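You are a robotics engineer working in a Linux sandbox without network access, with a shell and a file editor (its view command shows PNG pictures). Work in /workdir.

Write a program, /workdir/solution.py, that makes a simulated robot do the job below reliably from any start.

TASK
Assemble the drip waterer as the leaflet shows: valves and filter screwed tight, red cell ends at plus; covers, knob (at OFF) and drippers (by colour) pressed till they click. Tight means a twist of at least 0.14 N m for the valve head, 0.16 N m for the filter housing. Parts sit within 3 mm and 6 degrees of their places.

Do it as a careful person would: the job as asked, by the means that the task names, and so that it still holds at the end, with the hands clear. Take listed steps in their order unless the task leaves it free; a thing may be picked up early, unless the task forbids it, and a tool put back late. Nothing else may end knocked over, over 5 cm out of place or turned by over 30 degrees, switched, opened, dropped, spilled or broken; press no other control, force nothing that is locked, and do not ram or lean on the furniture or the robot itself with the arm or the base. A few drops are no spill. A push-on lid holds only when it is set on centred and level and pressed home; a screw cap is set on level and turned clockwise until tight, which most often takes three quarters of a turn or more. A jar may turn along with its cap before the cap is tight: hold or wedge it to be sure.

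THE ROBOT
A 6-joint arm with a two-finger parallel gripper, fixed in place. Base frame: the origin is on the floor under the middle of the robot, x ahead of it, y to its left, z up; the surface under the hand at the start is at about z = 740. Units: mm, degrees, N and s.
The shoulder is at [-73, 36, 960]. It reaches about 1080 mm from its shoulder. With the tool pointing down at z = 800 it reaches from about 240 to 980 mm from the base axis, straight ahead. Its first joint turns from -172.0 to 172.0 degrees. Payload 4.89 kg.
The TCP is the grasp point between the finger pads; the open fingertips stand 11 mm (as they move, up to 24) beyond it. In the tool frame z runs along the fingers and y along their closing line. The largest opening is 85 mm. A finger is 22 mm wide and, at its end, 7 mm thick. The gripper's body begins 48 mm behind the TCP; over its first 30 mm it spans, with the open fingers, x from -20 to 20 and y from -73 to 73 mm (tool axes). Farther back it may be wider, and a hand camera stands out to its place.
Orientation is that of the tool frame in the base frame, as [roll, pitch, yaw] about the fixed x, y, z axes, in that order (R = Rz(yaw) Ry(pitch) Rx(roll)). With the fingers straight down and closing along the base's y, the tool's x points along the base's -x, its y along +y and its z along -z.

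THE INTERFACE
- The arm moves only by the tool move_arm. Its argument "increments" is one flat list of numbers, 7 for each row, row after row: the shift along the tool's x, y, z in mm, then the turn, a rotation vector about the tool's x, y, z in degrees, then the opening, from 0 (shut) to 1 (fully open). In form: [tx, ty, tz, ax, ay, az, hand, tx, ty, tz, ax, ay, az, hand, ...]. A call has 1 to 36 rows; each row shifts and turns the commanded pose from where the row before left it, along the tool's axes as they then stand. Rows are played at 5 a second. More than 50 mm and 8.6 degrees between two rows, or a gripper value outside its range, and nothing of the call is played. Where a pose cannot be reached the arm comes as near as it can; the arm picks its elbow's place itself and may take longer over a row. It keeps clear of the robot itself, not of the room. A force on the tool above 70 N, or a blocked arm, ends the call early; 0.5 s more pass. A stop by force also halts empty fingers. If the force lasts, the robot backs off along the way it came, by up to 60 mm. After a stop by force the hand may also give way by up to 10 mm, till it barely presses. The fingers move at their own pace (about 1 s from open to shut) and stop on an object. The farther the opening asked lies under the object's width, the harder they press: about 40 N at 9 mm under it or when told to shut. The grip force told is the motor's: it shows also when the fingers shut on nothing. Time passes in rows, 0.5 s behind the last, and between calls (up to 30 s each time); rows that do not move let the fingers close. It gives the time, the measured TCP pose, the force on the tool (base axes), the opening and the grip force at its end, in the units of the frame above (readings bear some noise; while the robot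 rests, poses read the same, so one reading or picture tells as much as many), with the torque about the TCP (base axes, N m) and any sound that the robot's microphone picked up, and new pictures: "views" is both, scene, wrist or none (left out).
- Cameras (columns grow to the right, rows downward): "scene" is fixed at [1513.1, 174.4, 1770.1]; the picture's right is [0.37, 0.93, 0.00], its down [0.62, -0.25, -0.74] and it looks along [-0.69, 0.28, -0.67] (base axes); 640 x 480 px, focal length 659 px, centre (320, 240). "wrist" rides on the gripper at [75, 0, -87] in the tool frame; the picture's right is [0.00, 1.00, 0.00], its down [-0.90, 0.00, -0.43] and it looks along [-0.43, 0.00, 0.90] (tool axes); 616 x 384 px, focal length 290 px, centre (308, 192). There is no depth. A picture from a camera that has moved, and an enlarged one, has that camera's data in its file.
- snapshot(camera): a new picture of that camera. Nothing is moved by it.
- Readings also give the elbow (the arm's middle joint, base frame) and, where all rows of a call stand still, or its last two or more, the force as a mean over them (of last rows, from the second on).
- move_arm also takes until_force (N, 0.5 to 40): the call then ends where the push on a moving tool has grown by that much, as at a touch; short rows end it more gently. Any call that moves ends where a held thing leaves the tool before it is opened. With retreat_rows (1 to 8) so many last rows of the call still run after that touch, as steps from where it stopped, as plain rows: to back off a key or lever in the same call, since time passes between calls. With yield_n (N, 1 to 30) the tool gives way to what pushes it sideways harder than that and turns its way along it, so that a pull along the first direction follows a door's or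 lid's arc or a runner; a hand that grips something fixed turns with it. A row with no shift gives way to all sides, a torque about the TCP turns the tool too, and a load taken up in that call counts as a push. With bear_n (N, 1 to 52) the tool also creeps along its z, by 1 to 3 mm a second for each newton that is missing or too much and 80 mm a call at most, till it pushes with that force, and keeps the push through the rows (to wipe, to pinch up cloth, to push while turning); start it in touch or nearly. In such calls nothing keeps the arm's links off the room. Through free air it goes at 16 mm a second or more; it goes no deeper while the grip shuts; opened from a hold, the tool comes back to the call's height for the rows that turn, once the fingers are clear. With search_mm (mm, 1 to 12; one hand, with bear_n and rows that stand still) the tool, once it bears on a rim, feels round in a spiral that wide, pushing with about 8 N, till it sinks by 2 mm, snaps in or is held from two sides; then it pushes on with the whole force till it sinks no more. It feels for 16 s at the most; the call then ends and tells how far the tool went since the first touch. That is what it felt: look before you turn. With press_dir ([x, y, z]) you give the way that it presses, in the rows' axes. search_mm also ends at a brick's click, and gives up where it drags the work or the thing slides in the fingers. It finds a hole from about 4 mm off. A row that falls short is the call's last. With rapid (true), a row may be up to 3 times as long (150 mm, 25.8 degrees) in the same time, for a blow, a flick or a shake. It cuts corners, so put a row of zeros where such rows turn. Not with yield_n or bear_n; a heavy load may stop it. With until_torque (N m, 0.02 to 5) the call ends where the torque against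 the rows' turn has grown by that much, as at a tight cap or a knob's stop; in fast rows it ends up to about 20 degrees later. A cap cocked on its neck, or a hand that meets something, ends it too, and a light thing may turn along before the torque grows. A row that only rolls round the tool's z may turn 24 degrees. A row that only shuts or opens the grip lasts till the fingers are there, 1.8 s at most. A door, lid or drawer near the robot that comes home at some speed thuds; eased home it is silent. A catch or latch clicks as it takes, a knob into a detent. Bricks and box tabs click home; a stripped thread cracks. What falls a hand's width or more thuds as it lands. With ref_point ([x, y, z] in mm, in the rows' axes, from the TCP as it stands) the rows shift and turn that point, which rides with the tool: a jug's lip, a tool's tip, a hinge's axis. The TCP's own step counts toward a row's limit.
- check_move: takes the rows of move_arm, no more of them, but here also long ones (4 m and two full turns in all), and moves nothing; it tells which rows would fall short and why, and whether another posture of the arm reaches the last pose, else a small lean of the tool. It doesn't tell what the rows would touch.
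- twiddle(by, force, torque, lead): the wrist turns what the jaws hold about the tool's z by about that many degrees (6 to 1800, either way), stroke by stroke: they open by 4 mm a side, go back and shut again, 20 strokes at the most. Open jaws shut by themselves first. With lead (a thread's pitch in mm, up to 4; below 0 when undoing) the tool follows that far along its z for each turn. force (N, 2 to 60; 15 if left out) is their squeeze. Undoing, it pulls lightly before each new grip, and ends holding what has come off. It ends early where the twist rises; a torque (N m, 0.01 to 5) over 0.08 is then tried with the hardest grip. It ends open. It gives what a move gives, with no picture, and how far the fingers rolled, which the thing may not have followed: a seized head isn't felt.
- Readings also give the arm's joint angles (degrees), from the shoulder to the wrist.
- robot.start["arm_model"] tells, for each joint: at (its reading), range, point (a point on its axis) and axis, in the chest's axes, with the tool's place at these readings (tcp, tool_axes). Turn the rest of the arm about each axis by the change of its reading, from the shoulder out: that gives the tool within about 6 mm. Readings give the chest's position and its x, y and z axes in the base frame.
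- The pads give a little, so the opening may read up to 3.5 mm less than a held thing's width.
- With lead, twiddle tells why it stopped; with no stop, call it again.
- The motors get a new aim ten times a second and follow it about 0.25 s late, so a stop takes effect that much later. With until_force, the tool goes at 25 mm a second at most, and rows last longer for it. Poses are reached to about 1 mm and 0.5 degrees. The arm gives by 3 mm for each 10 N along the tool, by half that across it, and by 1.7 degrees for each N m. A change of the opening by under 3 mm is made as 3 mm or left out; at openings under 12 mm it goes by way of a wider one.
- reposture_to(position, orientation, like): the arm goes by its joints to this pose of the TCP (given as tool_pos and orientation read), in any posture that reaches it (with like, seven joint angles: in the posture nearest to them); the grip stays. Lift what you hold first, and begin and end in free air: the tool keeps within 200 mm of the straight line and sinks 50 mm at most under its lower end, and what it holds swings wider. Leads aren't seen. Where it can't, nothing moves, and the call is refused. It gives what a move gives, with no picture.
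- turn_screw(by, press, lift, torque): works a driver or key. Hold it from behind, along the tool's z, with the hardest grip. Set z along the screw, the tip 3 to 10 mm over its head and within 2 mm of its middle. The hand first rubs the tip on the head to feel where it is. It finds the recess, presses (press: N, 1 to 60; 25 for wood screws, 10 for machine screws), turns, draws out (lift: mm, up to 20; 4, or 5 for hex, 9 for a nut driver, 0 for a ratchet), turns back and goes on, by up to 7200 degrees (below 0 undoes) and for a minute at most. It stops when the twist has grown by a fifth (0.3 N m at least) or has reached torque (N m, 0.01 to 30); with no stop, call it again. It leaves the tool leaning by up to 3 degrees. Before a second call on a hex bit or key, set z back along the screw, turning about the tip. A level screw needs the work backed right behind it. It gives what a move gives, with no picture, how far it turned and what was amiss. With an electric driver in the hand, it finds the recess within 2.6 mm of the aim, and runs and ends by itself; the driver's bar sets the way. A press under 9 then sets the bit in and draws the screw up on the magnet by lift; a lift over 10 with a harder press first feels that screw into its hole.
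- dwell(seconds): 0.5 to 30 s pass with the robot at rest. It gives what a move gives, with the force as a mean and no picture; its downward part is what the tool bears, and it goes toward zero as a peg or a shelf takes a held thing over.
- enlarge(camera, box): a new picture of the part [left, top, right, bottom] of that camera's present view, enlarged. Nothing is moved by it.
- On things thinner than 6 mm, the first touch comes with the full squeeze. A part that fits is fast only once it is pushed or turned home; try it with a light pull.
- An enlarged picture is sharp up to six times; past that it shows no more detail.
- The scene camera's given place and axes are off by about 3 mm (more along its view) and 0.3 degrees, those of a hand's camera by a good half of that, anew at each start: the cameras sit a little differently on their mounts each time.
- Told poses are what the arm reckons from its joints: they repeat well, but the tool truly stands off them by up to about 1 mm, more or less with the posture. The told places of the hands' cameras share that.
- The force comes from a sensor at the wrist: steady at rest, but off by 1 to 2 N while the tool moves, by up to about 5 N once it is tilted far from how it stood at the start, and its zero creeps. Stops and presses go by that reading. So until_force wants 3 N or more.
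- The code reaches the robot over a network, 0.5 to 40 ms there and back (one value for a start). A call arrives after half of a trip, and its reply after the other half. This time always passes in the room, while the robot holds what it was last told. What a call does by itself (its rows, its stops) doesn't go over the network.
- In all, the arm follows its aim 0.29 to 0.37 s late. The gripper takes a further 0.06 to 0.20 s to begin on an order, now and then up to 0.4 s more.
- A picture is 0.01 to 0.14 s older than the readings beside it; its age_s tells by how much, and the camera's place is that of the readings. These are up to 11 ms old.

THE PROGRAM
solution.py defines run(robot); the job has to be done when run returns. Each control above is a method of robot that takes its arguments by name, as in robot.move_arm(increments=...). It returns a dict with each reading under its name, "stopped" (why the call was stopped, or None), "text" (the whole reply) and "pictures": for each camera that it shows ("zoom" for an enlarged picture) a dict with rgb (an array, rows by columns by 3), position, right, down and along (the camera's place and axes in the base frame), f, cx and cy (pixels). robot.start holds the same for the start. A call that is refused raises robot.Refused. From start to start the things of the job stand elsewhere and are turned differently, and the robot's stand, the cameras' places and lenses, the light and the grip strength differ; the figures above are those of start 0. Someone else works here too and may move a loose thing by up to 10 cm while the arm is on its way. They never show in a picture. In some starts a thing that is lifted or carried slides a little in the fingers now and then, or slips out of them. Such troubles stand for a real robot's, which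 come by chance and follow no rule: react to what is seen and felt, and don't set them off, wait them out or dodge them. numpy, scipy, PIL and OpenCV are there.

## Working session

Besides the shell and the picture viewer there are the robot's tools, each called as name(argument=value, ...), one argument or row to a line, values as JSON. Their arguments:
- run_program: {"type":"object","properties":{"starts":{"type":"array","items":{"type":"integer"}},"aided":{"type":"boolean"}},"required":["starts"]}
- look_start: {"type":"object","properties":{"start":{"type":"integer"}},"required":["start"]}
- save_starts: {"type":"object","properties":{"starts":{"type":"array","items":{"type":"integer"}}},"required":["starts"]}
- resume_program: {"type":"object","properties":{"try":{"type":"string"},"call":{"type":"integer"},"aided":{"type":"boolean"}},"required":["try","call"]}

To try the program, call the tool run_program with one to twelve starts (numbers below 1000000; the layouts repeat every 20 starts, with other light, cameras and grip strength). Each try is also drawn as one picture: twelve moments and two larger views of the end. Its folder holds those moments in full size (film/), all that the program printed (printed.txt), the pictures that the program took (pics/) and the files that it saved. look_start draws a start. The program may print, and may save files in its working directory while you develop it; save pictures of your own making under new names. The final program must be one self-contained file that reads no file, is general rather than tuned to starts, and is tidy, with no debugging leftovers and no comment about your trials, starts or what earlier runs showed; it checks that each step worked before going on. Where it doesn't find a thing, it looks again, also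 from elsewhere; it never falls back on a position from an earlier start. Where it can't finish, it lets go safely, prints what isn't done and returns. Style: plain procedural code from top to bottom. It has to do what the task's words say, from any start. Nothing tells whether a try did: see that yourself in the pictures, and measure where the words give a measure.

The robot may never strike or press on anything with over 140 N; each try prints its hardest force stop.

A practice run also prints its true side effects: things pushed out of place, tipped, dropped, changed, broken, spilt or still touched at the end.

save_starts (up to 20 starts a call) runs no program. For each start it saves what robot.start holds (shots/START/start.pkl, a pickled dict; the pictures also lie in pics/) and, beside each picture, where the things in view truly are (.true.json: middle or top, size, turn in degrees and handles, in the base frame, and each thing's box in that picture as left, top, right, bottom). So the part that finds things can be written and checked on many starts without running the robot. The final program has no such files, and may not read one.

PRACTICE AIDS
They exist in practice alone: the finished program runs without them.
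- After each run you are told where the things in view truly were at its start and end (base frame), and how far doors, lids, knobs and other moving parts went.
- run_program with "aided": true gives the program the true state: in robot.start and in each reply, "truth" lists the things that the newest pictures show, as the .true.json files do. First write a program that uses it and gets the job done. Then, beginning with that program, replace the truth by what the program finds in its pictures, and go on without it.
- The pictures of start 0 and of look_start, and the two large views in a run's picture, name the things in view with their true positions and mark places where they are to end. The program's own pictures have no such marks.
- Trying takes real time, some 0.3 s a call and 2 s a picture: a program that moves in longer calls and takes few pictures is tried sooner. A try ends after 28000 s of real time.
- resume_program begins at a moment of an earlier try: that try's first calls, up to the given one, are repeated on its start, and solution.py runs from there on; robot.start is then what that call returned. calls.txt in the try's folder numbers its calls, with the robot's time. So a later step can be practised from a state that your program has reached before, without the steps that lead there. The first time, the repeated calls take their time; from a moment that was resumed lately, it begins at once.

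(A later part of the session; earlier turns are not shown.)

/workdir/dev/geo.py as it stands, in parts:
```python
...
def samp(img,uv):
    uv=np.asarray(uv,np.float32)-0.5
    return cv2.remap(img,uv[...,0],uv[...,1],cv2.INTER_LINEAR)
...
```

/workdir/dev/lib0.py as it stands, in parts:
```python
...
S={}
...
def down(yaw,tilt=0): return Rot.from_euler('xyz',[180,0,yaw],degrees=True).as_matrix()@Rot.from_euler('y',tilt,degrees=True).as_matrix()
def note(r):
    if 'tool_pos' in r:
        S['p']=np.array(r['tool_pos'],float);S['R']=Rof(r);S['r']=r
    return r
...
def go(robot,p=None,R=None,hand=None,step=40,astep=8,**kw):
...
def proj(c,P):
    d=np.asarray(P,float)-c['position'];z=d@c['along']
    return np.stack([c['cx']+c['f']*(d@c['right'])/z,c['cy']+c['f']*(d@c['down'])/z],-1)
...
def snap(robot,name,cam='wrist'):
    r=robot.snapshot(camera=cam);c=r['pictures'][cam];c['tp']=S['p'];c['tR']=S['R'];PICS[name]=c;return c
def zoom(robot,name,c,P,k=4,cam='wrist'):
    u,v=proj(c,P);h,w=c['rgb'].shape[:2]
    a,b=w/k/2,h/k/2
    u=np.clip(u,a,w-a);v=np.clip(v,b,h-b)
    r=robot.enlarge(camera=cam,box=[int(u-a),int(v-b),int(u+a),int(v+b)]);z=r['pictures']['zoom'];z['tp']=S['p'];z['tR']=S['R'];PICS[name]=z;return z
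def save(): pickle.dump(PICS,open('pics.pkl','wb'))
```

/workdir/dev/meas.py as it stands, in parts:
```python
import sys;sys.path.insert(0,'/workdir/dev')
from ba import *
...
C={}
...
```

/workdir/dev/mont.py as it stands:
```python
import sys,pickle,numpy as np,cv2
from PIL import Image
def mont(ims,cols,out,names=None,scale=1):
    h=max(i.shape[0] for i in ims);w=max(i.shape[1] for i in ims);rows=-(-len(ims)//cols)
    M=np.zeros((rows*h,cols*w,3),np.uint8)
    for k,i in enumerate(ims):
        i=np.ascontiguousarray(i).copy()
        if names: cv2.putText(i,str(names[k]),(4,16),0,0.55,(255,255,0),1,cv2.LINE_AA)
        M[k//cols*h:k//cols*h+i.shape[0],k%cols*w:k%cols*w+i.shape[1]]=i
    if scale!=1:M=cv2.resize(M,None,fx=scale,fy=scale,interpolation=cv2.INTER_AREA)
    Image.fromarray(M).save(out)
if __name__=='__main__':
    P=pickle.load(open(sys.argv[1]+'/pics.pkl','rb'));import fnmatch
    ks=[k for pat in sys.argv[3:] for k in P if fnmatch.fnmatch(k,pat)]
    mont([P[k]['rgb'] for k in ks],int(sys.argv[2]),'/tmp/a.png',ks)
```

```bash
cd /workdir; grep -E "^touch" runs/006_start12/printed.txt | cut -c1-90; cat > dev/exp1.py <<'E'
BP=np.array([624.23,398.15,770.2]);BY=139.48
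def B(u,v,z):
    a=np.radians(BY);return BP+np.array([u*np.cos(a)-v*np.sin(a),u*np.sin(a)+v*np.cos(a),z])
def tip(w): return np.interp(w,[0,14,20,30,45,60,85],[24.4,24.9,24.6,23.8,22,19.5,11.5])
def pr(t,r=None):
    r=note(r or S['r']);a=np.radians(BY);d=S['p']-BP
    extra=[l for l in r['text'].split('\n') if not l.startswith(('clock','tool_pos','orientation','contact_force','moment','width','finger_force','joint','elbow','chest'))]
    print(t,r['clock'],np.round([d[0]*np.cos(a)+d[1]*np.sin(a),-d[0]*np.sin(a)+d[1]*np.cos(a),d[2]],1),r['orientation'],'F',r['contact_force'],'M',r['moment'],'w',r['width'],r['finger_force'],extra)
def grip(robot,w):
    S['hand']=w/85;return note(robot.move_arm(increments=[0,0,0,0,0,0,w/85]))
def resync(): S['cp'],S['cR']=S['p'],S['R']
def fine(robot,p,R,**k):
    go(robot,p,R,**k)
    S['cp']=S['cp']+.6*(S['p']-S['cp']);S['cR']=S['cR']@Rot.from_rotvec(.6*Rot.from_matrix(S['cR'].T@S['R']).as_rotvec()).as_matrix()
def pick(robot,name,u,v,th,w,yaw,extra=14):
    R=down(BY+yaw);z=-26.2+th+tip(w)
    fine(robot,B(u,v,90),R,hand=min(85,w+extra));fine(robot,B(u,v,z+25),R);fine(robot,B(u,v,z),R);pr(name+' down')
    grip(robot,0);pr(name+' grip')
    fine(robot,B(u,v,z+30),R);c=snap(robot,name+'_h0');zoom(robot,name+'_h',c,S['p']+S['R']@[0,0,20],3)
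    fine(robot,B(u,v,110),R)
    return th+tip(w)
def hover(robot,name,u,v,z,yaw):
    R=down(BY+yaw);fine(robot,B(u,v,110),R);fine(robot,B(u,v,z+15),R);fine(robot,B(u,v,z+3),R);pr(name+' hover')
    c=snap(robot,name+'_v0');zoom(robot,name+'_v',c,S['p']+S['R']@[0,0,25],3)
def push(robot,name,d,f,off,step=1.5,**k):
    n=int(np.ceil(d/step));r=note(robot.move_arm(increments=[0,0,d/n,0,0,0,S['hand']]*n,until_force=f,**k))
    dz=S['p'][2]-S['cp'][2];S['cp']=S['cp']+[0,0,dz if r['stopped'] else -d]
    pr(name+f' push{f} foot {S["p"][2]-BP[2]-off:.1f}')
def bear(robot,name,f,off,n=8,**k):
    r=note(robot.move_arm(increments=[0,0,0,0,0,0,S['hand']]*n,bear_n=f,**k));resync()
    pr(name+f' bear{f} foot {S["p"][2]-BP[2]-off:.1f}')
def leave(robot,name,w):
    grip(robot,w);pr(name+' open');go(robot,S['cp']+[0,0,45]);c=snap(robot,name+'_d0');zoom(robot,name+'_d',c,S['p']+S['R']@[0,0,70],3);fine(robot,[S['cp'][0],S['cp'][1],BP[2]+110],None)
def begin(robot):
    note(robot.start)
    if S['p'][2]>1000:
        go(robot,[S['p'][0],S['p'][1],1070]);fine(robot,B(0,30,300),down(225));fine(robot,B(0,0,110),down(225))
    resync()
E
cat dev/lib0.py dev/exp1.py > solution.py; cat >> solution.py <<'E'
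def run(robot):
    begin(robot)
    try:
        o=pick(robot,'screen',-352.7,115.5,22,21,90);hover(robot,'screen',-112,55,9+o,90);push(robot,'screen',18,6,o);leave(robot,'screen',35)
        o=pick(robot,'housing',-287.9,110.4,24,37,90);hover(robot,'housing',-112,55,40+o,90);push(robot,'housing',45,5,o)
        for i in range(3):
            pr('tw',robot.twiddle(by=900,force=20,torque=.2,lead=2));print(S['p'][2]-BP[2]-o)
            if 'tight' in S['r']['text'] or 'twist' in S['r']['text']:break
        resync();leave(robot,'housing',52)
        o=pick(robot,'valve',-228.4,40.3,16,26,90);hover(robot,'valve',-117,-14,12+o,90);push(robot,'valve',18,5,o)
        for i in range(3):
            pr('tw',robot.twiddle(by=900,force=20,torque=.18,lead=1.5));print(S['p'][2]-BP[2]-o)
            if 'tight' in S['r']['text'] or 'twist' in S['r']['text']:break
        resync();leave(robot,'valve',40)
    finally: save()
E
```

```text
touch 60.5 [731.9, 500.6, 751.5] [179.7, 0.3, 179.9] [0.5, 0.5, 0.9] 85.2 0.9 stopped in r
touch 68.6 [732.1, 500.5, 759.4] [179.7, 0.3, 179.9] [0.6, 0.1, 0.9] 60.5 0.3 stopped in r
touch 76.0 [731.9, 500.5, 764.0] [179.7, 0.3, 179.9] [0.7, -0.1, 0.6] 30.4 0.1 stopped in 
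touch 83.3 [731.7, 500.2, 764.6] [179.6, 0.4, 179.9] [0.0, 0.3, 0.5] 20.5 0.1 stopped in r
touch 90.3 [731.6, 500.3, 764.9] [179.6, 0.4, 179.9] [0.3, -0.1, 0.8] 14.3 0.1 stopped in 
touch 97.4 [731.9, 500.2, 764.4] [179.8, 0.3, 179.9] [0.2, 0.3, 0.5] 0.0 29.9 stopped in r
```

run_program(
  starts=[12],
)

```text
start 12: the program ran to its end; ended at 154 s after 65 calls; force stops 0; side effects: none; picture: runs/007_start12/film.png
truly, at the start (base frame, mm): waterer base middle [624.0, 395.0, 764.0], turned 140.0 degrees; filter screen middle [817.0, 81.0, 764.0], turned 135.0 degrees; pump roller middle [479.0, 542.0, 751.0], turned 135.0 degrees; pump roller middle [443.0, 578.0, 751.0], turned 135.0 degrees; pump roller middle [408.0, 613.0, 751.0], turned 135.0 degrees; waterer cell middle [537.0, 636.0, 751.0], turned 135.0 degrees; waterer cell middle [502.0, 601.0, 751.0], turned 135.0 degrees; valve head middle [771.0, 219.0, 758.0], turned 135.0 degrees; dripper middle [863.0, 219.0, 755.0], turned 135.0 degrees; valve head middle [817.0, 173.0, 758.0], turned 135.0 degrees; dripper middle [859.0, 308.0, 755.0], turned 135.0 degrees; valve head middle [863.0, 127.0, 758.0], turned 135.0 degrees; dripper middle [909.0, 173.0, 755.0], turned 135.0 degrees; valve head middle [725.0, 173.0, 758.0], turned 135.0 degrees; dripper middle [817.0, 265.0, 755.0], turned 135.0 degrees; filter housing middle [771.0, 127.0, 768.0], turned 135.0 degrees
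truly, at the end (base frame, mm): waterer base middle [624.0, 395.0, 764.0], turned 139.0 degrees; filter screen middle [673.0, 283.0, 790.0], turned 135.0 degrees; pump roller middle [479.0, 542.0, 751.0], turned 135.0 degrees; pump roller middle [443.0, 578.0, 751.0], turned 135.0 degrees; pump roller middle [408.0, 613.0, 751.0], turned 135.0 degrees; waterer cell middle [537.0, 636.0, 751.0], turned 135.0 degrees; waterer cell middle [502.0, 601.0, 751.0], turned 135.0 degrees; valve head middle [761.0, 123.0, 758.0], turned 140.0 degrees; dripper middle [863.0, 219.0, 755.0], turned 135.0 degrees; valve head middle [817.0, 173.0, 758.0], turned 135.0 degrees; dripper middle [859.0, 308.0, 755.0], turned 135.0 degrees; valve head middle [863.0, 127.0, 758.0], turned 135.0 degrees; dripper middle [909.0, 173.0, 755.0], turned 135.0 degrees; valve head middle [725.0, 173.0, 758.0], turned 135.0 degrees; dripper middle [817.0, 265.0, 755.0], turned 135.0 degrees; filter housing middle [673.0, 283.0, 795.0], turned 145.0 degrees
.4] M [-0.04, 0.0, 0.03] w 37.5 41.1 ['mean force: [0.01, 0.17, 0.15]']
housing hover 34.9 [-112.3   55.1   90.2] [-180.0, 0.0, -130.3] F [0.3, 0.0, -0.3] M [0.0, 0.04, 0.01] w 37.5 41.0 []
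housing push5 foot 6.1 40.9 [-112.    54.9   53.1] [-180.0, -0.1, -130.3] F [0.2, 0.1, 0.4] M [-0.04, 0.01, 0.01] w 38.1 41.2 ["stopped in row 27: the force on the tool changed by as much as was asked; the commanded pose now lies on the row's line, as far along as the tool got"]
tw 97.9 [-112.2   55.3   48.4] [-179.4, -0.4, 50.0] F [0.4, 0.2, -0.2] M [-0.04, 0.05, 0.0] w 55.5 0.0 ['mean force: [0.48, 0.04, -0.35]', 'fingers rolled: 900.0', 'strokes: 6']
1.4399999999999764
tw 124.5 [-112.1   55.4   48.1] [-180.0, -0.8, 112.3] F [0.3, 0.0, -0.2] M [0.01, 0.05, 0.01] w 55.5 0.1 ['mean force: [0.32, -0.02, -0.29]', 'fingers rolled: 132.0', 'strokes: 3', 'stopped: the twist at the wrist rose to the torque asked for']
1.1399999999999082
housing open 126.1 [-112.1   55.4   48.1] [-180.0, -0.8, 112.3] F [0.1, 0.0, -0.4] M [0.01, 0.02, 0.0] w 52.7 0.0 ['mean force: [0.27, -0.04, -0.28]']
valve down 133.9 [-228.8   40.1   14.4] [-179.6, 0.0, -130.9] F [-0.1, -0.1, -0.2] M [0.04, -0.02, 0.01] w 39.7 0.1 []
valve grip 135.4 [-228.9   40.2   14.2] [-179.6, 0.0, -130.9] F [-0.2, -0.3, 0.0] M [0.06, -0.01, 0.01] w 0.0 33.2 ['mean force: [-0.07, -0.15, 0.08]']
valve hover 141.1 [-117.2  -14.2   55.4] [-179.8, 0.2, -130.5] F [-0.2, -0.1, 0.1] M [0.01, -0.03, 0.0] w 0.0 32.4 []
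valve push5 foot -3.2 144.2 [-117.2  -14.2   36.9] [-179.9, 0.2, -130.5] F [0.0, -0.3, -0.1] M [0.05, 0.02, -0.01] w 0.0 33.7 []
tw 146.4 [-117.2  -14.2   37. ] [-179.9, 0.2, -130.5] F [-0.1, -0.2, 0.0] M [0.03, -0.01, 0.0] w 0.0 33.0 ['mean force: [-0.01, -0.23, -0.06]', 'fingers rolled: 0.0', 'strokes: 0', 'stopped: the jaws are shut, and hold nothing']
-3.1200000000000045
tw 148.7 [-117.2  -14.2   37. ] [-179.9, 0.2, -130.5] F [0.1, -0.3, -0.1] M [0.04, 0.02, 0.01] w 0.0 33.0 ['mean force: [-0.03, -0.26, -0.07]', 'fingers rolled: 0.0', 'strokes: 0', 'stopped: the jaws are shut, and hold nothing']
-3.1200000000000045
tw 150.9 [-117.2  -14.2   37.1] [-179.9, 0.2, -130.5] F [0.1, -0.3, -0.1] M [0.04, 0.03, -0.01] w 0.0 33.6 ['mean force: [-0.04, -0.23, -0.06]', 'fingers rolled: 0.0', 'strokes: 0', 'stopped: the jaws are shut, and hold nothing']
-3.0200000000000955
valve open 152.4 [-117.2  -14.2   37. ] [-179.9, 0.2, -130.5] F [0.1, -0.2, 0.1] M [0.02, 0.02, -0.01] w 40.0 0.1 ['mean force: [-0.02, -0.25, -0.08]']
```

```bash
cd /workdir; D=$(ls -d runs/*|tail -1); cat $D/printed.txt; python3 dev/mont.py $D 3 '*_[hvd]'
```

```text
screen down 10.1 [-352.2  115.7   20.3] [179.8, 0.0, -130.6] F [-0.1, 0.1, 0.2] M [-0.03, -0.02, 0.0] w 34.7 0.0 []
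screen grip 11.6 [-352.2  115.7   20.2] [179.8, 0.0, -130.6] F [-0.2, 0.1, 0.0] M [-0.02, -0.03, 0.0] w 21.1 40.0 ['mean force: [-0.09, 0.18, 0.12]']
screen hover 17.6 [-111.7   55.1   58. ] [179.9, 0.1, -130.6] F [-0.2, -0.1, -0.4] M [0.0, -0.03, 0.02] w 21.1 40.8 []
screen push6 foot -0.5 20.7 [-112.1   55.2   46. ] [179.8, 0.1, -130.6] F [0.5, 0.3, 0.3] M [-0.04, 0.01, 0.0] w 21.1 40.6 ["stopped in row 12: the force on the tool changed by as much as was asked; the commanded pose now lies on the row's line, as far along as the tool got"]
screen open 22.0 [-112.1   55.2   46. ] [179.8, 0.1, -130.6] F [-0.1, -0.1, 0.1] M [0.02, -0.01, 0.01] w 35.6 0.1 ['mean force: [0.12, 0.18, -0.02]']
housing down 27.8 [-287.9  110.4   20.8] [180.0, 0.3, -130.6] F [0.1, 0.3, -0.3] M [-0.06, 0.0, 0.02] w 51.5 0.1 []
housing grip 29.3 [-287.7  110.3   20.9] [180.0, 0.3, -130.6] F [0.0, 0.1, 0.4] M [-0.04, 0.0, 0.03] w 37.5 41.1 ['mean force: [0.01, 0.17, 0.15]']
housing hover 34.9 [-112.3   55.1   90.2] [-180.0, 0.0, -130.3] F [0.3, 0.0, -0.3] M [0.0, 0.04, 0.01] w 37.5 41.0 []
housing push5 foot 6.1 40.9 [-112.    54.9   53.1] [-180.0, -0.1, -130.3] F [0.2, 0.1, 0.4] M [-0.04, 0.01, 0.01] w 38.1 41.2 ["stopped in row 27: the force on the tool changed by as much as was asked; the commanded pose now lies on the row's line, as far along as the tool got"]
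tw 97.9 [-112.2   55.3   48.4] [-179.4, -0.4, 50.0] F [0.4, 0.2, -0.2] M [-0.04, 0.05, 0.0] w 55.5 0.0 ['mean force: [0.48, 0.04, -0.35]', 'fingers rolled: 900.0', 'strokes: 6']
1.4399999999999764
tw 124.5 [-112.1   55.4   48.1] [-180.0, -0.8, 112.3] F [0.3, 0.0, -0.2] M [0.01, 0.05, 0.01] w 55.5 0.1 ['mean force: [0.32, -0.02, -0.29]', 'fingers rolled: 132.0', 'strokes: 3', 'stopped: the twist at the wrist rose to the torque asked for']
1.1399999999999082
housing open 126.1 [-112.1   55.4   48.1] [-180.0, -0.8, 112.3] F [0.1, 0.0, -0.4] M [0.01, 0.02, 0.0] w 52.7 0.0 ['mean force: [0.27, -0.04, -0.28]']
valve down 133.9 [-228.8   40.1   14.4] [-179.6, 0.0, -130.9] F [-0.1, -0.1, -0.2] M [0.04, -0.02, 0.01] w 39.7 0.1 []
valve grip 135.4 [-228.9   40.2   14.2] [-179.6, 0.0, -130.9] F [-0.2, -0.3, 0.0] M [0.06, -0.01, 0.01] w 0.0 33.2 ['mean force: [-0.07, -0.15, 0.08]']
valve hover 141.1 [-117.2  -14.2   55.4] [-179.8, 0.2, -130.5] F [-0.2, -0.1, 0.1] M [0.01, -0.03, 0.0] w 0.0 32.4 []
valve push5 foot -3.2 144.2 [-117.2  -14.2   36.9] [-179.9, 0.2, -130.5] F [0.0, -0.3, -0.1] M [0.05, 0.02, -0.01] w 0.0 33.7 []
tw 146.4 [-117.2  -14.2   37. ] [-179.9, 0.2, -130.5] F [-0.1, -0.2, 0.0] M [0.03, -0.01, 0.0] w 0.0 33.0 ['mean force: [-0.01, -0.23, -0.06]', 'fingers rolled: 0.0', 'strokes: 0', 'stopped: the jaws are shut, and hold nothing']
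-3.1200000000000045
tw 148.7 [-117.2  -14.2   37. ] [-179.9, 0.2, -130.5] F [0.1, -0.3, -0.1] M [0.04, 0.02, 0.01] w 0.0 33.0 ['mean force: [-0.03, -0.26, -0.07]', 'fingers rolled: 0.0', 'strokes: 0', 'stopped: the jaws are shut, and hold nothing']
-3.1200000000000045
tw 150.9 [-117.2  -14.2   37.1] [-179.9, 0.2, -130.5] F [0.1, -0.3, -0.1] M [0.04, 0.03, -0.01] w 0.0 33.6 ['mean force: [-0.04, -0.23, -0.06]', 'fingers rolled: 0.0', 'strokes: 0', 'stopped: the jaws are shut, and hold nothing']
-3.0200000000000955
valve open 152.4 [-117.2  -14.2   37. ] [-179.9, 0.2, -130.5] F [0.1, -0.2, 0.1] M [0.02, 0.02, -0.01] w 40.0 0.1 ['mean force: [-0.02, -0.25, -0.08]']
```

View /tmp/a.png

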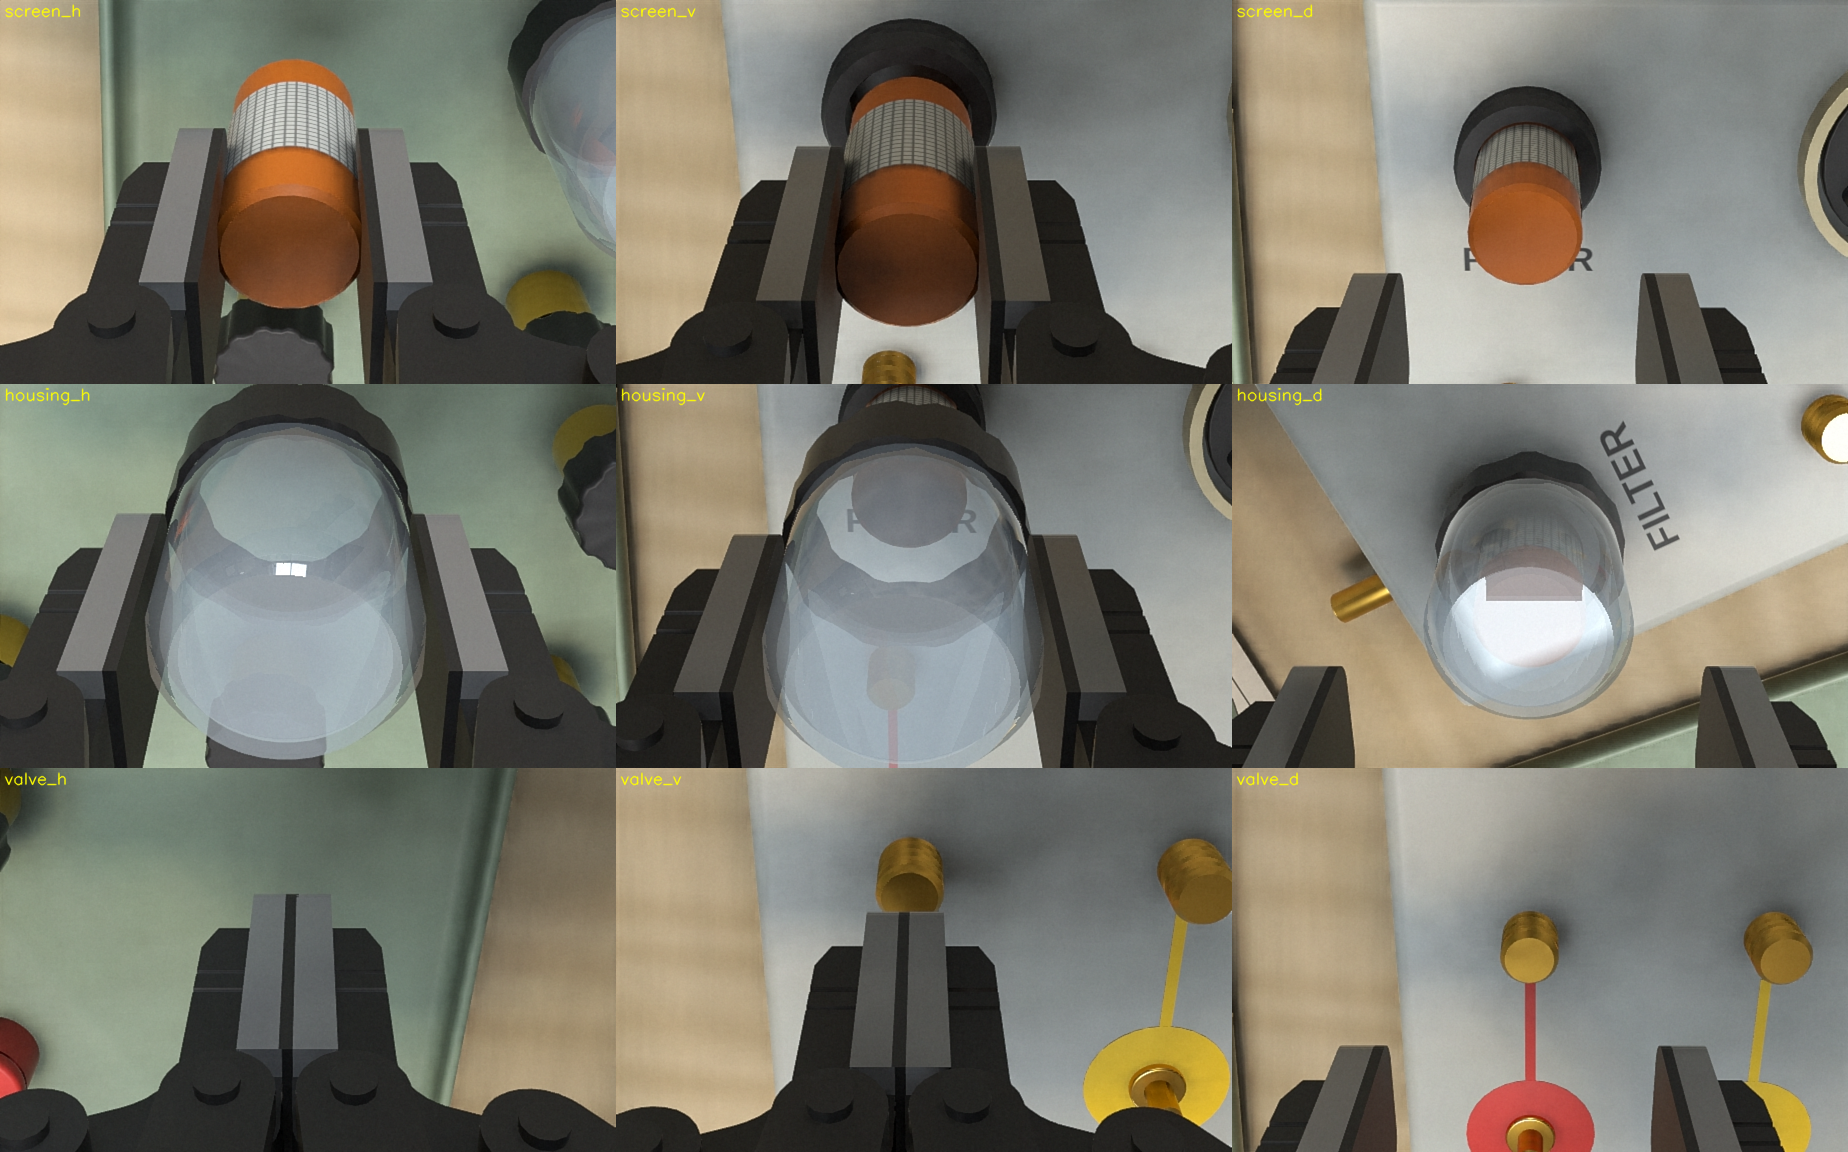

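```bash
cd /workdir; tail -3 runs/007_start12/calls.txt; cat dev/lib0.py dev/exp1.py > solution.py; cat >> solution.py <<'E'
def run(robot):
    begin(robot)
    try:
        o=pick(robot,'valve',-293.2,45.4,16,26,90);hover(robot,'valve',-117,-14,12+o,90);push(robot,'valve',18,5,o)
        for i in range(3):
            pr('tw',robot.twiddle(by=1500,force=20,torque=.18,lead=1.5));print(S['p'][2]-BP[2]-o)
            if 'stopped' in S['r']['text']:break
        resync();leave(robot,'valve',40)
        for i,(a,b) in enumerate([((254.1,-19.5),(-24,72)),((204.25,-15.6),(-38.7,46.5)),((303.95,-23.4),(-9.3,46.5))]):
            n=f'roller{i}';o=pick(robot,n,*a,5.5,14,90);hover(robot,n,*b,17.5+o,90);push(robot,n,22,5,o);leave(robot,n,22)
        n='pcover';o=pick(robot,n,228.3,59.8,27.5,20,90);hover(robot,n,-24,55,18+o,90);push(robot,n,25,5,o)
        push(robot,n,8,15,o,step=.7);push(robot,n,10,25,o,step=.7);bear(robot,n,45,o);leave(robot,n,34)
        n='cell0';o=pick(robot,n,224.7,-74.8,3,14,-4.5);hover(robot,n,85,69,16+o,0);push(robot,n,22,5,o)
        push(robot,n,8,15,o,step=.7);push(robot,n,10,25,o,step=.7);bear(robot,n,40,o);leave(robot,n,20)
    finally: save()
E
```

```text
63 153.5 s snapshot
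64 153.5 s enlarge
65 154.5 s move_arm
```

resume_program(
  try="007_start12",
  call=65,
)

```text
start 12: the program ran to its end; ended at 363 s after 121 calls; force stops 0; side effects: none; picture: runs/008_start12/film.png
truly, at the start (base frame, mm): waterer base middle [624.0, 395.0, 764.0], turned 140.0 degrees; filter screen middle [817.0, 81.0, 764.0], turned 135.0 degrees; pump roller middle [479.0, 542.0, 751.0], turned 135.0 degrees; pump roller middle [443.0, 578.0, 751.0], turned 135.0 degrees; pump roller middle [408.0, 613.0, 751.0], turned 135.0 degrees; waterer cell middle [537.0, 636.0, 751.0], turned 135.0 degrees; waterer cell middle [502.0, 601.0, 751.0], turned 135.0 degrees; valve head middle [771.0, 219.0, 758.0], turned 135.0 degrees; dripper middle [863.0, 219.0, 755.0], turned 135.0 degrees; valve head middle [817.0, 173.0, 758.0], turned 135.0 degrees; dripper middle [859.0, 308.0, 755.0], turned 135.0 degrees; valve head middle [863.0, 127.0, 758.0], turned 135.0 degrees; dripper middle [909.0, 173.0, 755.0], turned 135.0 degrees; valve head middle [725.0, 173.0, 758.0], turned 135.0 degrees; dripper middle [817.0, 265.0, 755.0], turned 135.0 degrees; filter housing middle [771.0, 127.0, 768.0], turned 135.0 degrees
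truly, at the end (base frame, mm): waterer base middle [624.0, 395.0, 764.0], turned 139.0 degrees; filter screen middle [673.0, 283.0, 790.0], turned 135.0 degrees; pump roller middle [623.0, 337.0, 780.0], turned 135.0 degrees; pump roller middle [595.0, 328.0, 780.0], turned 135.0 degrees; pump roller middle [601.0, 356.0, 780.0], turned 135.0 degrees; waterer cell middle [537.0, 636.0, 751.0], turned 135.0 degrees; waterer cell middle [514.0, 401.0, 786.0], turned 140.0 degrees; valve head middle [761.0, 123.0, 758.0], turned 140.0 degrees; dripper middle [863.0, 219.0, 755.0], turned 135.0 degrees; valve head middle [722.0, 332.0, 785.0], turned 141.0 degrees; dripper middle [859.0, 308.0, 755.0], turned 135.0 degrees; valve head middle [863.0, 127.0, 758.0], turned 135.0 degrees; dripper middle [909.0, 173.0, 755.0], turned 135.0 degrees; valve head middle [725.0, 173.0, 758.0], turned 135.0 degrees; dripper middle [817.0, 265.0, 755.0], turned 135.0 degrees; filter housing middle [673.0, 283.0, 795.0], turned 145.0 degrees
] M [-0.01, 0.01, 0.01] w 33.5 0.0 []
pcover grip 311.4 [227.7  60.1  25.4] [180.0, 0.2, -130.4] F [0.3, -0.1, 0.7] M [-0.01, 0.04, 0.02] w 20.1 40.9 ['mean force: [-0.04, -0.2, 0.52]']
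pcover hover 317.4 [-23.6  55.4  73.3] [180.0, 0.1, -130.7] F [-0.3, 0.0, -0.3] M [0.0, -0.03, 0.03] w 20.1 40.9 []
pcover push5 foot 0.6 321.5 [-23.9  55.1  52.7] [180.0, 0.1, -130.7] F [0.0, -0.6, 0.6] M [0.03, 0.06, 0.03] w 20.1 40.5 ["stopped in row 17: the force on the tool changed by as much as was asked; the commanded pose now lies on the row's line, as far along as the tool got"]
pcover push15 foot -0.5 324.4 [-24.   55.6  51.6] [179.8, 0.1, -130.7] F [-0.5, -1.6, -0.6] M [0.08, 0.11, 0.01] w 20.1 41.4 ['heard: snap', "stopped in row 12: the force on the tool changed by as much as was asked; the commanded pose now lies on the row's line, as far along as the tool got"]
pcover push25 foot -0.6 328.1 [-24.   55.6  51.5] [179.9, 0.0, -130.6] F [-7.4, -5.4, 22.5] M [-0.03, 0.35, 0.04] w 20.1 40.2 []
pcover bear45 foot -3.3 330.4 [-24.1  54.9  48.8] [180.0, 0.2, -130.5] F [-12.2, -5.5, 43.9] M [-0.02, 0.27, 0.02] w 20.1 40.4 ['mean force: [-11.09, -5.15, 39.75]']
pcover open 332.4 [-24.   54.9  48.8] [-180.0, 0.2, -130.4] F [0.0, -0.1, -0.3] M [0.0, 0.0, 0.02] w 34.4 0.1 ['mean force: [-0.02, -0.13, -0.11]']
cell0 down 339.7 [225.2 -74.4   0.9] [180.0, 0.0, 134.7] F [0.0, 0.0, 0.2] M [0.01, 0.0, 0.03] w 28.5 0.1 []
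cell0 grip 341.2 [225.2 -74.5   0.4] [180.0, 0.0, 134.7] F [0.0, -0.1, -0.2] M [0.02, -0.02, 0.05] w 13.9 41.3 ['mean force: [-0.08, -0.12, -0.08]']
cell0 hover 347.2 [85.  68.5 47. ] [179.8, -0.1, 139.5] F [0.0, -0.3, -0.6] M [0.05, 0.01, 0.03] w 13.9 40.6 []
cell0 push5 foot 12.3 349.3 [85.2 68.6 40.2] [179.9, 0.0, 139.5] F [0.3, -0.2, 0.7] M [0.04, 0.01, 0.03] w 13.9 41.1 ["stopped in row 8: the force on the tool changed by as much as was asked; the commanded pose now lies on the row's line, as far along as the tool got"]
cell0 push15 foot 8.8 352.4 [85.5 68.3 36.7] [179.8, 0.5, 139.5] F [-2.9, -0.7, 11.2] M [-0.17, -0.15, -0.04] w 13.9 40.2 []
cell0 push25 foot 4.8 356.1 [85.5 68.7 32.7] [179.7, 0.3, 139.9] F [-5.9, -3.4, 26.3] M [-0.2, 0.06, 0.23] w 13.9 40.6 []
cell0 bear40 foot 4.7 358.4 [85.5 68.7 32.6] [179.7, 0.0, 139.8] F [-9.2, -5.7, 40.0] M [-0.14, 0.2, 0.23] w 13.9 40.5 ['mean force: [-8.59, -5.55, 38.32]']
cell0 open 361.1 [85.6 68.7 32.6] [179.7, 0.0, 139.8] F [0.1, -0.1, -0.3] M [0.01, 0.03, 0.04] w 19.5 0.1 ['mean force: [0.2, -0.03, -0.23]']
```

```bash
cd /workdir; D=$(ls -d runs/*|tail -1); sed -e 's/the force on the tool changed.*got//' -e "s/'mean force: [^']*'//" -e 's/ M \[[^]]*\]//' $D/printed.txt | head -22; python3 dev/mont.py $D 3 'valve_[hvd]' 'roller2_[hvd]' 'pcover_[hvd]' 'cell0_[hvd]'
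```

```text
valve down 158.3 [-293.2   45.2   14.1] [180.0, 0.1, -130.5] F [-0.1, 0.0, 0.4] w 40.0 0.0 []
valve grip 159.8 [-293.1   45.4   14.1] [-179.9, -0.2, -130.5] F [0.3, -0.2, -0.1] w 26.0 41.2 []
valve hover 165.8 [-117.2  -13.7   55. ] [-179.8, -0.3, -130.5] F [-0.1, -0.1, -0.1] w 26.0 41.0 []
valve push5 foot 4.6 168.3 [-116.9  -14.    44.7] [-179.9, -0.3, -130.5] F [-0.2, -0.1, 0.1] w 26.0 41.0 ["stopped in row 9: "]
tw 244.1 [-117.4  -13.6   42.2] [-178.9, 0.5, 116.6] F [0.1, 0.1, 0.1] w 38.4 0.0 [, 'fingers rolled: 1022.0', 'strokes: 8', 'stopped: the twist at the wrist rose to the torque asked for']
2.0799999999999272
valve open 245.0 [-117.4  -13.6   42.2] [-178.9, 0.5, 116.6] F [0.0, 0.2, 0.4] w 38.4 0.1 []
roller0 down 252.8 [254.1 -19.6   4.3] [-179.8, -0.2, -130.3] F [-0.2, 0.1, -0.3] w 28.5 0.1 []
roller0 grip 254.3 [254.1 -19.6   4.3] [-179.8, -0.2, -130.3] F [-0.3, 0.0, -0.4] w 13.9 40.9 []
roller0 hover 260.7 [-23.6  72.   51.3] [180.0, 0.0, -130.3] F [-0.3, 0.0, -0.1] w 13.9 41.0 []
roller0 push5 foot 3.1 264.4 [-24.   71.9  33.5] [180.0, 0.0, -130.3] F [0.1, 0.1, -0.1] w 13.9 40.8 ["stopped in row 15: "]
roller0 open 265.7 [-24.   71.9  33.5] [180.0, 0.0, -130.3] F [0.0, -0.1, -0.2] w 22.9 0.1 []
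roller1 down 271.9 [204.  -16.4   4.3] [180.0, 0.0, -130.8] F [-0.2, -0.5, -0.3] w 27.6 0.1 []
roller1 grip 273.4 [204.  -16.4   4.2] [180.0, 0.0, -130.3] F [-0.1, 0.2, -0.1] w 13.9 40.4 []
roller1 hover 279.7 [-38.7  46.6  50.6] [-180.0, 0.0, -130.8] F [0.0, 0.1, -0.1] w 13.9 40.8 []
roller1 push5 foot 2.7 283.3 [-38.9  46.6  33.1] [-180.0, 0.1, -130.8] F [0.3, -0.3, 0.3] w 13.9 40.6 ["stopped in row 15: "]
roller1 open 284.6 [-38.9  46.6  33.1] [-180.0, 0.1, -130.8] F [0.1, -0.3, 0.0] w 22.9 0.2 []
roller2 down 291.2 [304.  -23.3   4.9] [-179.7, -0.1, -130.4] F [0.0, -0.4, -0.3] w 27.6 0.0 []
roller2 grip 292.8 [303.9 -23.3   4.8] [-179.7, -0.1, -130.4] F [-0.2, -0.5, 0.2] w 13.9 41.3 []
roller2 hover 299.4 [-9.9 46.9 51.3] [-179.9, 0.3, -130.4] F [0.0, 0.2, 0.2] w 13.9 40.9 []
roller2 push5 foot 3.4 303.0 [-9.7 46.9 33.8] [-179.9, 0.3, -130.4] F [0.2, -0.1, 0.1] w 13.9 40.5 ["stopped in row 15: "]
roller2 open 304.1 [-9.5 46.8 33.8] [180.0, 0.3, -130.4] F [-0.9, 0.9, 0.0] w 21.7 0.0 []
```

View /tmp/a.png

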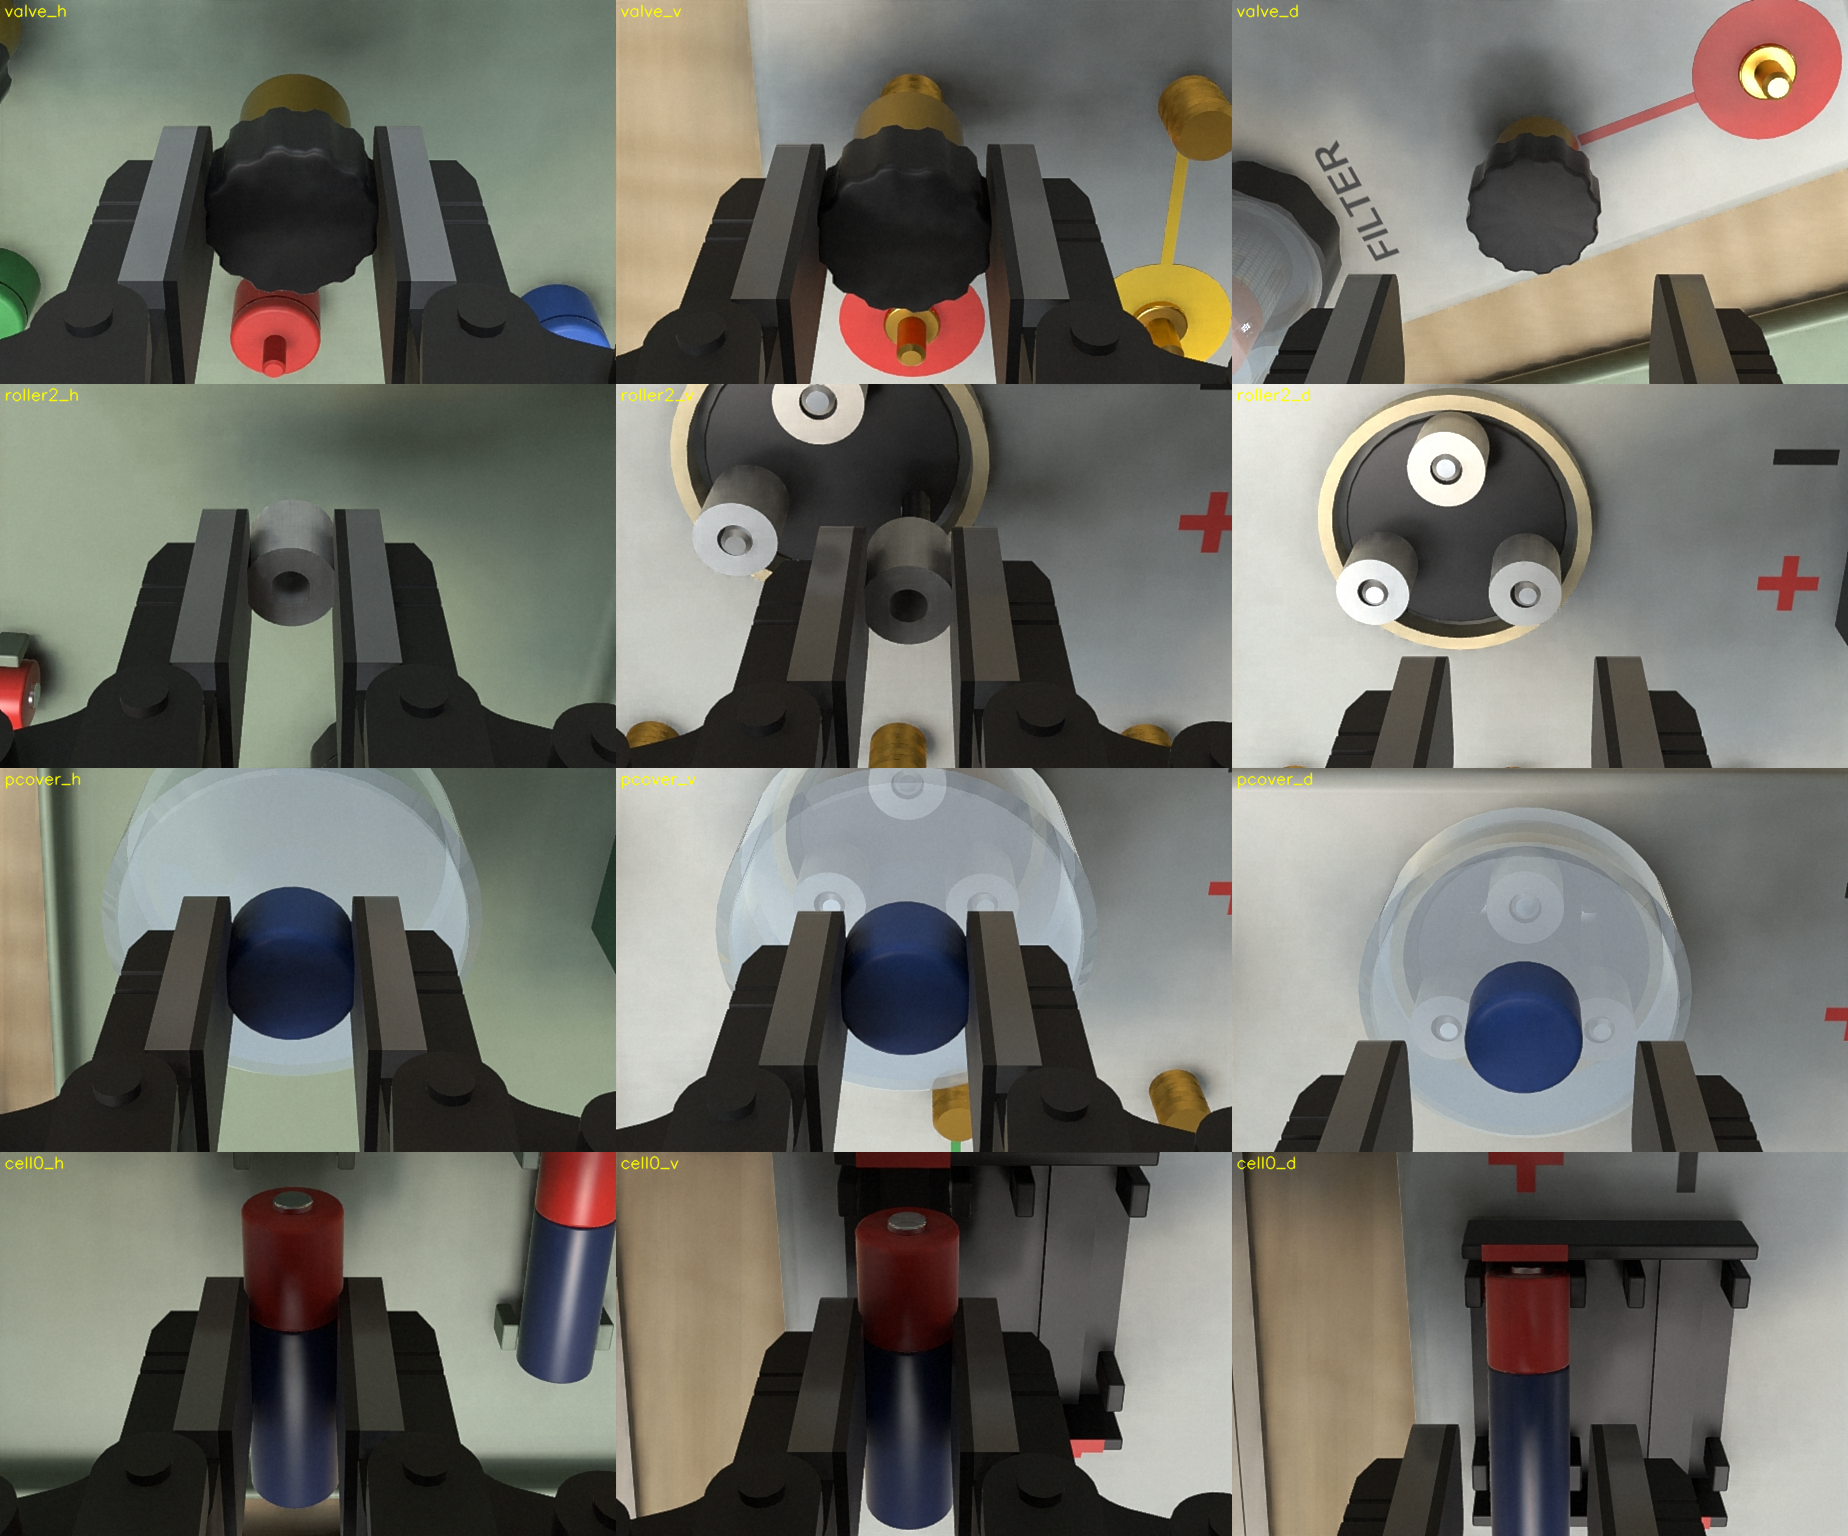

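```bash
cd /workdir; cat > /tmp/t.py <<'E'
import sys;sys.path.insert(0,'/workdir/dev')
from meas import *
def grid(im,box,k,step=2):
    im=im.copy()
    for u in np.arange(np.ceil(box[0]/10)*10,box[2],10):
        x=int((u-box[0])*k);cv2.line(im,(x,0),(x,12),(255,0,255));cv2.putText(im,str(int(u)),(x+2,24),0,.4,(255,0,255))
    for v in np.arange(np.ceil(box[1]/10)*10,box[3],10):
        y=int((box[3]-v)*k);cv2.line(im,(0,y),(12,y),(255,0,255));cv2.putText(im,str(int(v)),(14,y+4),0,.4,(255,0,255))
    return im
def prof(k,p,q,z,thr=6):
    c=C[k];n=int(np.linalg.norm(np.subtract(q,p))*20);t=np.linspace(0,1,n)[:,None];Q=np.c_[np.array(p)*(1-t)+np.array(q)*t,np.full(n,z)]
    v=samp(c['rgb'].astype(np.float32),proj(c,Q)[None])[0];g=np.linalg.norm(ndi.gaussian_filter1d(v,2,axis=0,order=1),axis=1)*5
    ax=int(abs(q[1]-p[1])>abs(q[0]-p[0]))
    print(k,'z',z,'uv'[ax],[(round(float(Q[i,ax]),2),int(g[i])) for i in range(3,n-3) if g[i]==g[max(0,i-8):i+8].max() and g[i]>thr])
for z in (15,16,17):
  for k in ('holder_a','w4_cell','w6_cell','holder_b','holder_c'):
    prof(k,(106,69),(116,69),z,15);prof(k,(54,41),(64,41),z,15)
print()
for k in ('holder_a','w4_cell','w6_cell','holder_b','holder_c'):
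    prof(k,(111.8,58),(111.8,82),16,12);prof(k,(58.2,28),(58.2,52),16,12)
print('signs')
for k in ('holder_a','w4_cell','w6_cell','holder_b','holder_c'):
    prof(k,(115,69),(135,69),0,20);prof(k,(115,41),(135,41),0,20);prof(k,(35,69),(55,69),0,20);prof(k,(126,35),(126,80),0,20);prof(k,(44,35),(44,80),0,20)
E
python3 /tmp/t.py
```

```text
holder_a z 15 u [(110.57, 30), (111.63, 75), (114.39, 66)]
holder_a z 15 u [(57.67, 46), (60.43, 113)]
w4_cell z 15 u [(111.93, 45), (114.74, 34)]
w4_cell z 15 u [(54.85, 58), (57.92, 53), (60.73, 98)]
w6_cell z 15 u [(111.18, 40), (113.99, 29), (115.25, 35)]
w6_cell z 15 u [(57.12, 69), (59.93, 86)]
holder_b z 15 u [(110.62, 41), (113.39, 64)]
holder_b z 15 u [(56.46, 32), (59.53, 39)]
holder_c z 15 u [(112.53, 63), (115.35, 91)]
holder_c z 15 u [(58.52, 48), (61.24, 65)]
holder_a z 16 u [(110.47, 29), (111.48, 77), (114.24, 67)]
holder_a z 16 u [(57.87, 51), (60.58, 116)]
w4_cell z 16 u [(112.08, 45), (114.84, 34)]
w4_cell z 16 u [(55.36, 56), (58.37, 52), (61.19, 96)]
w6_cell z 16 u [(110.52, 39), (113.34, 31), (114.64, 36)]
w6_cell z 16 u [(56.86, 72), (59.63, 86)]
holder_b z 16 u [(109.32, 42), (112.08, 64)]
holder_b z 16 u [(55.56, 33), (58.62, 40)]
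holder_c z 16 u [(113.44, 64)]
holder_c z 16 u [(59.83, 48), (62.54, 64)]
holder_a z 17 u [(110.37, 29), (111.38, 77), (114.14, 68)]
holder_a z 17 u [(58.02, 50), (60.73, 113)]
w4_cell z 17 u [(112.23, 45), (114.99, 35)]
w4_cell z 17 u [(55.86, 56), (58.82, 53), (61.64, 97)]
w6_cell z 17 u [(110.07, 37), (112.73, 34), (113.99, 26)]
w6_cell z 17 u [(56.56, 69), (59.33, 87)]
holder_b z 17 u [(108.01, 42), (110.72, 64)]
holder_b z 17 u [(54.7, 35), (57.72, 45)]
holder_c z 17 u [(114.29, 65)]
holder_c z 17 u [(61.14, 49), (63.8, 62)]

holder_a z 16 v [(62.46, 47), (76.54, 57), (80.05, 44)]
holder_a z 16 v [(31.61, 93), (34.61, 54), (48.74, 65)]
w4_cell z 16 v [(59.75, 32), (60.71, 37), (73.03, 83)]
w4_cell z 16 v [(33.86, 12), (36.07, 45), (39.12, 48)]
w6_cell z 16 v [(61.71, 38), (75.69, 45), (78.74, 103)]
w6_cell z 16 v [(28.3, 88), (29.65, 31), (30.3, 44), (33.81, 65), (47.84, 72)]
holder_b z 16 v [(58.5, 12), (62.41, 65), (70.23, 13), (76.29, 60)]
holder_b z 16 v [(33.36, 129), (34.71, 55), (48.74, 66), (50.35, 17)]
holder_c z 16 v [(58.4, 56), (58.9, 75), (61.01, 38), (61.46, 47), (64.21, 57), (74.99, 59), (76.14, 61), (78.64, 127)]
holder_c z 16 v []
signs
holder_a z 0 u [(116.3, 77), (119.46, 29), (132.49, 73)]
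holder_a z 0 u [(116.3, 26), (119.66, 60), (132.49, 63)]
holder_a z 0 u [(39.46, 137), (52.34, 95)]
holder_a z 0 v [(39.61, 56), (42.81, 76), (62.88, 50), (75.7, 59)]
holder_a z 0 v [(39.45, 58), (42.81, 65), (67.54, 116), (70.84, 118)]
w4_cell z 0 u [(119.61, 28), (123.82, 96)]
w4_cell z 0 u [(119.71, 52), (124.17, 25)]
w4_cell z 0 u [(41.67, 75), (51.59, 22), (53.8, 37)]
w4_cell z 0 v []
w4_cell z 0 v [(39.51, 57), (42.76, 55), (67.59, 87), (70.79, 84)]
w6_cell z 0 u [(120.16, 34), (132.79, 32)]
w6_cell z 0 u [(120.31, 29), (132.89, 56)]
w6_cell z 0 u [(46.93, 68), (52.39, 106)]
w6_cell z 0 v [(39.71, 47), (42.96, 42), (62.93, 33), (75.95, 48)]
w6_cell z 0 v []
holder_b z 0 u [(130.29, 32), (133.4, 49)]
holder_b z 0 u [(116.6, 21), (129.79, 37), (130.49, 35), (133.05, 86)]
holder_b z 0 u [(39.56, 111), (52.44, 64)]
holder_b z 0 v [(79.5, 107)]
holder_b z 0 v [(39.45, 61), (42.66, 62), (67.44, 89), (70.59, 82)]
holder_c z 0 u [(119.51, 48), (132.54, 71)]
holder_c z 0 u [(119.61, 69), (132.49, 120)]
holder_c z 0 u [(39.41, 86), (42.12, 41)]
holder_c z 0 v [(39.51, 95), (42.76, 98), (62.83, 70), (75.7, 72)]
holder_c z 0 v []
```

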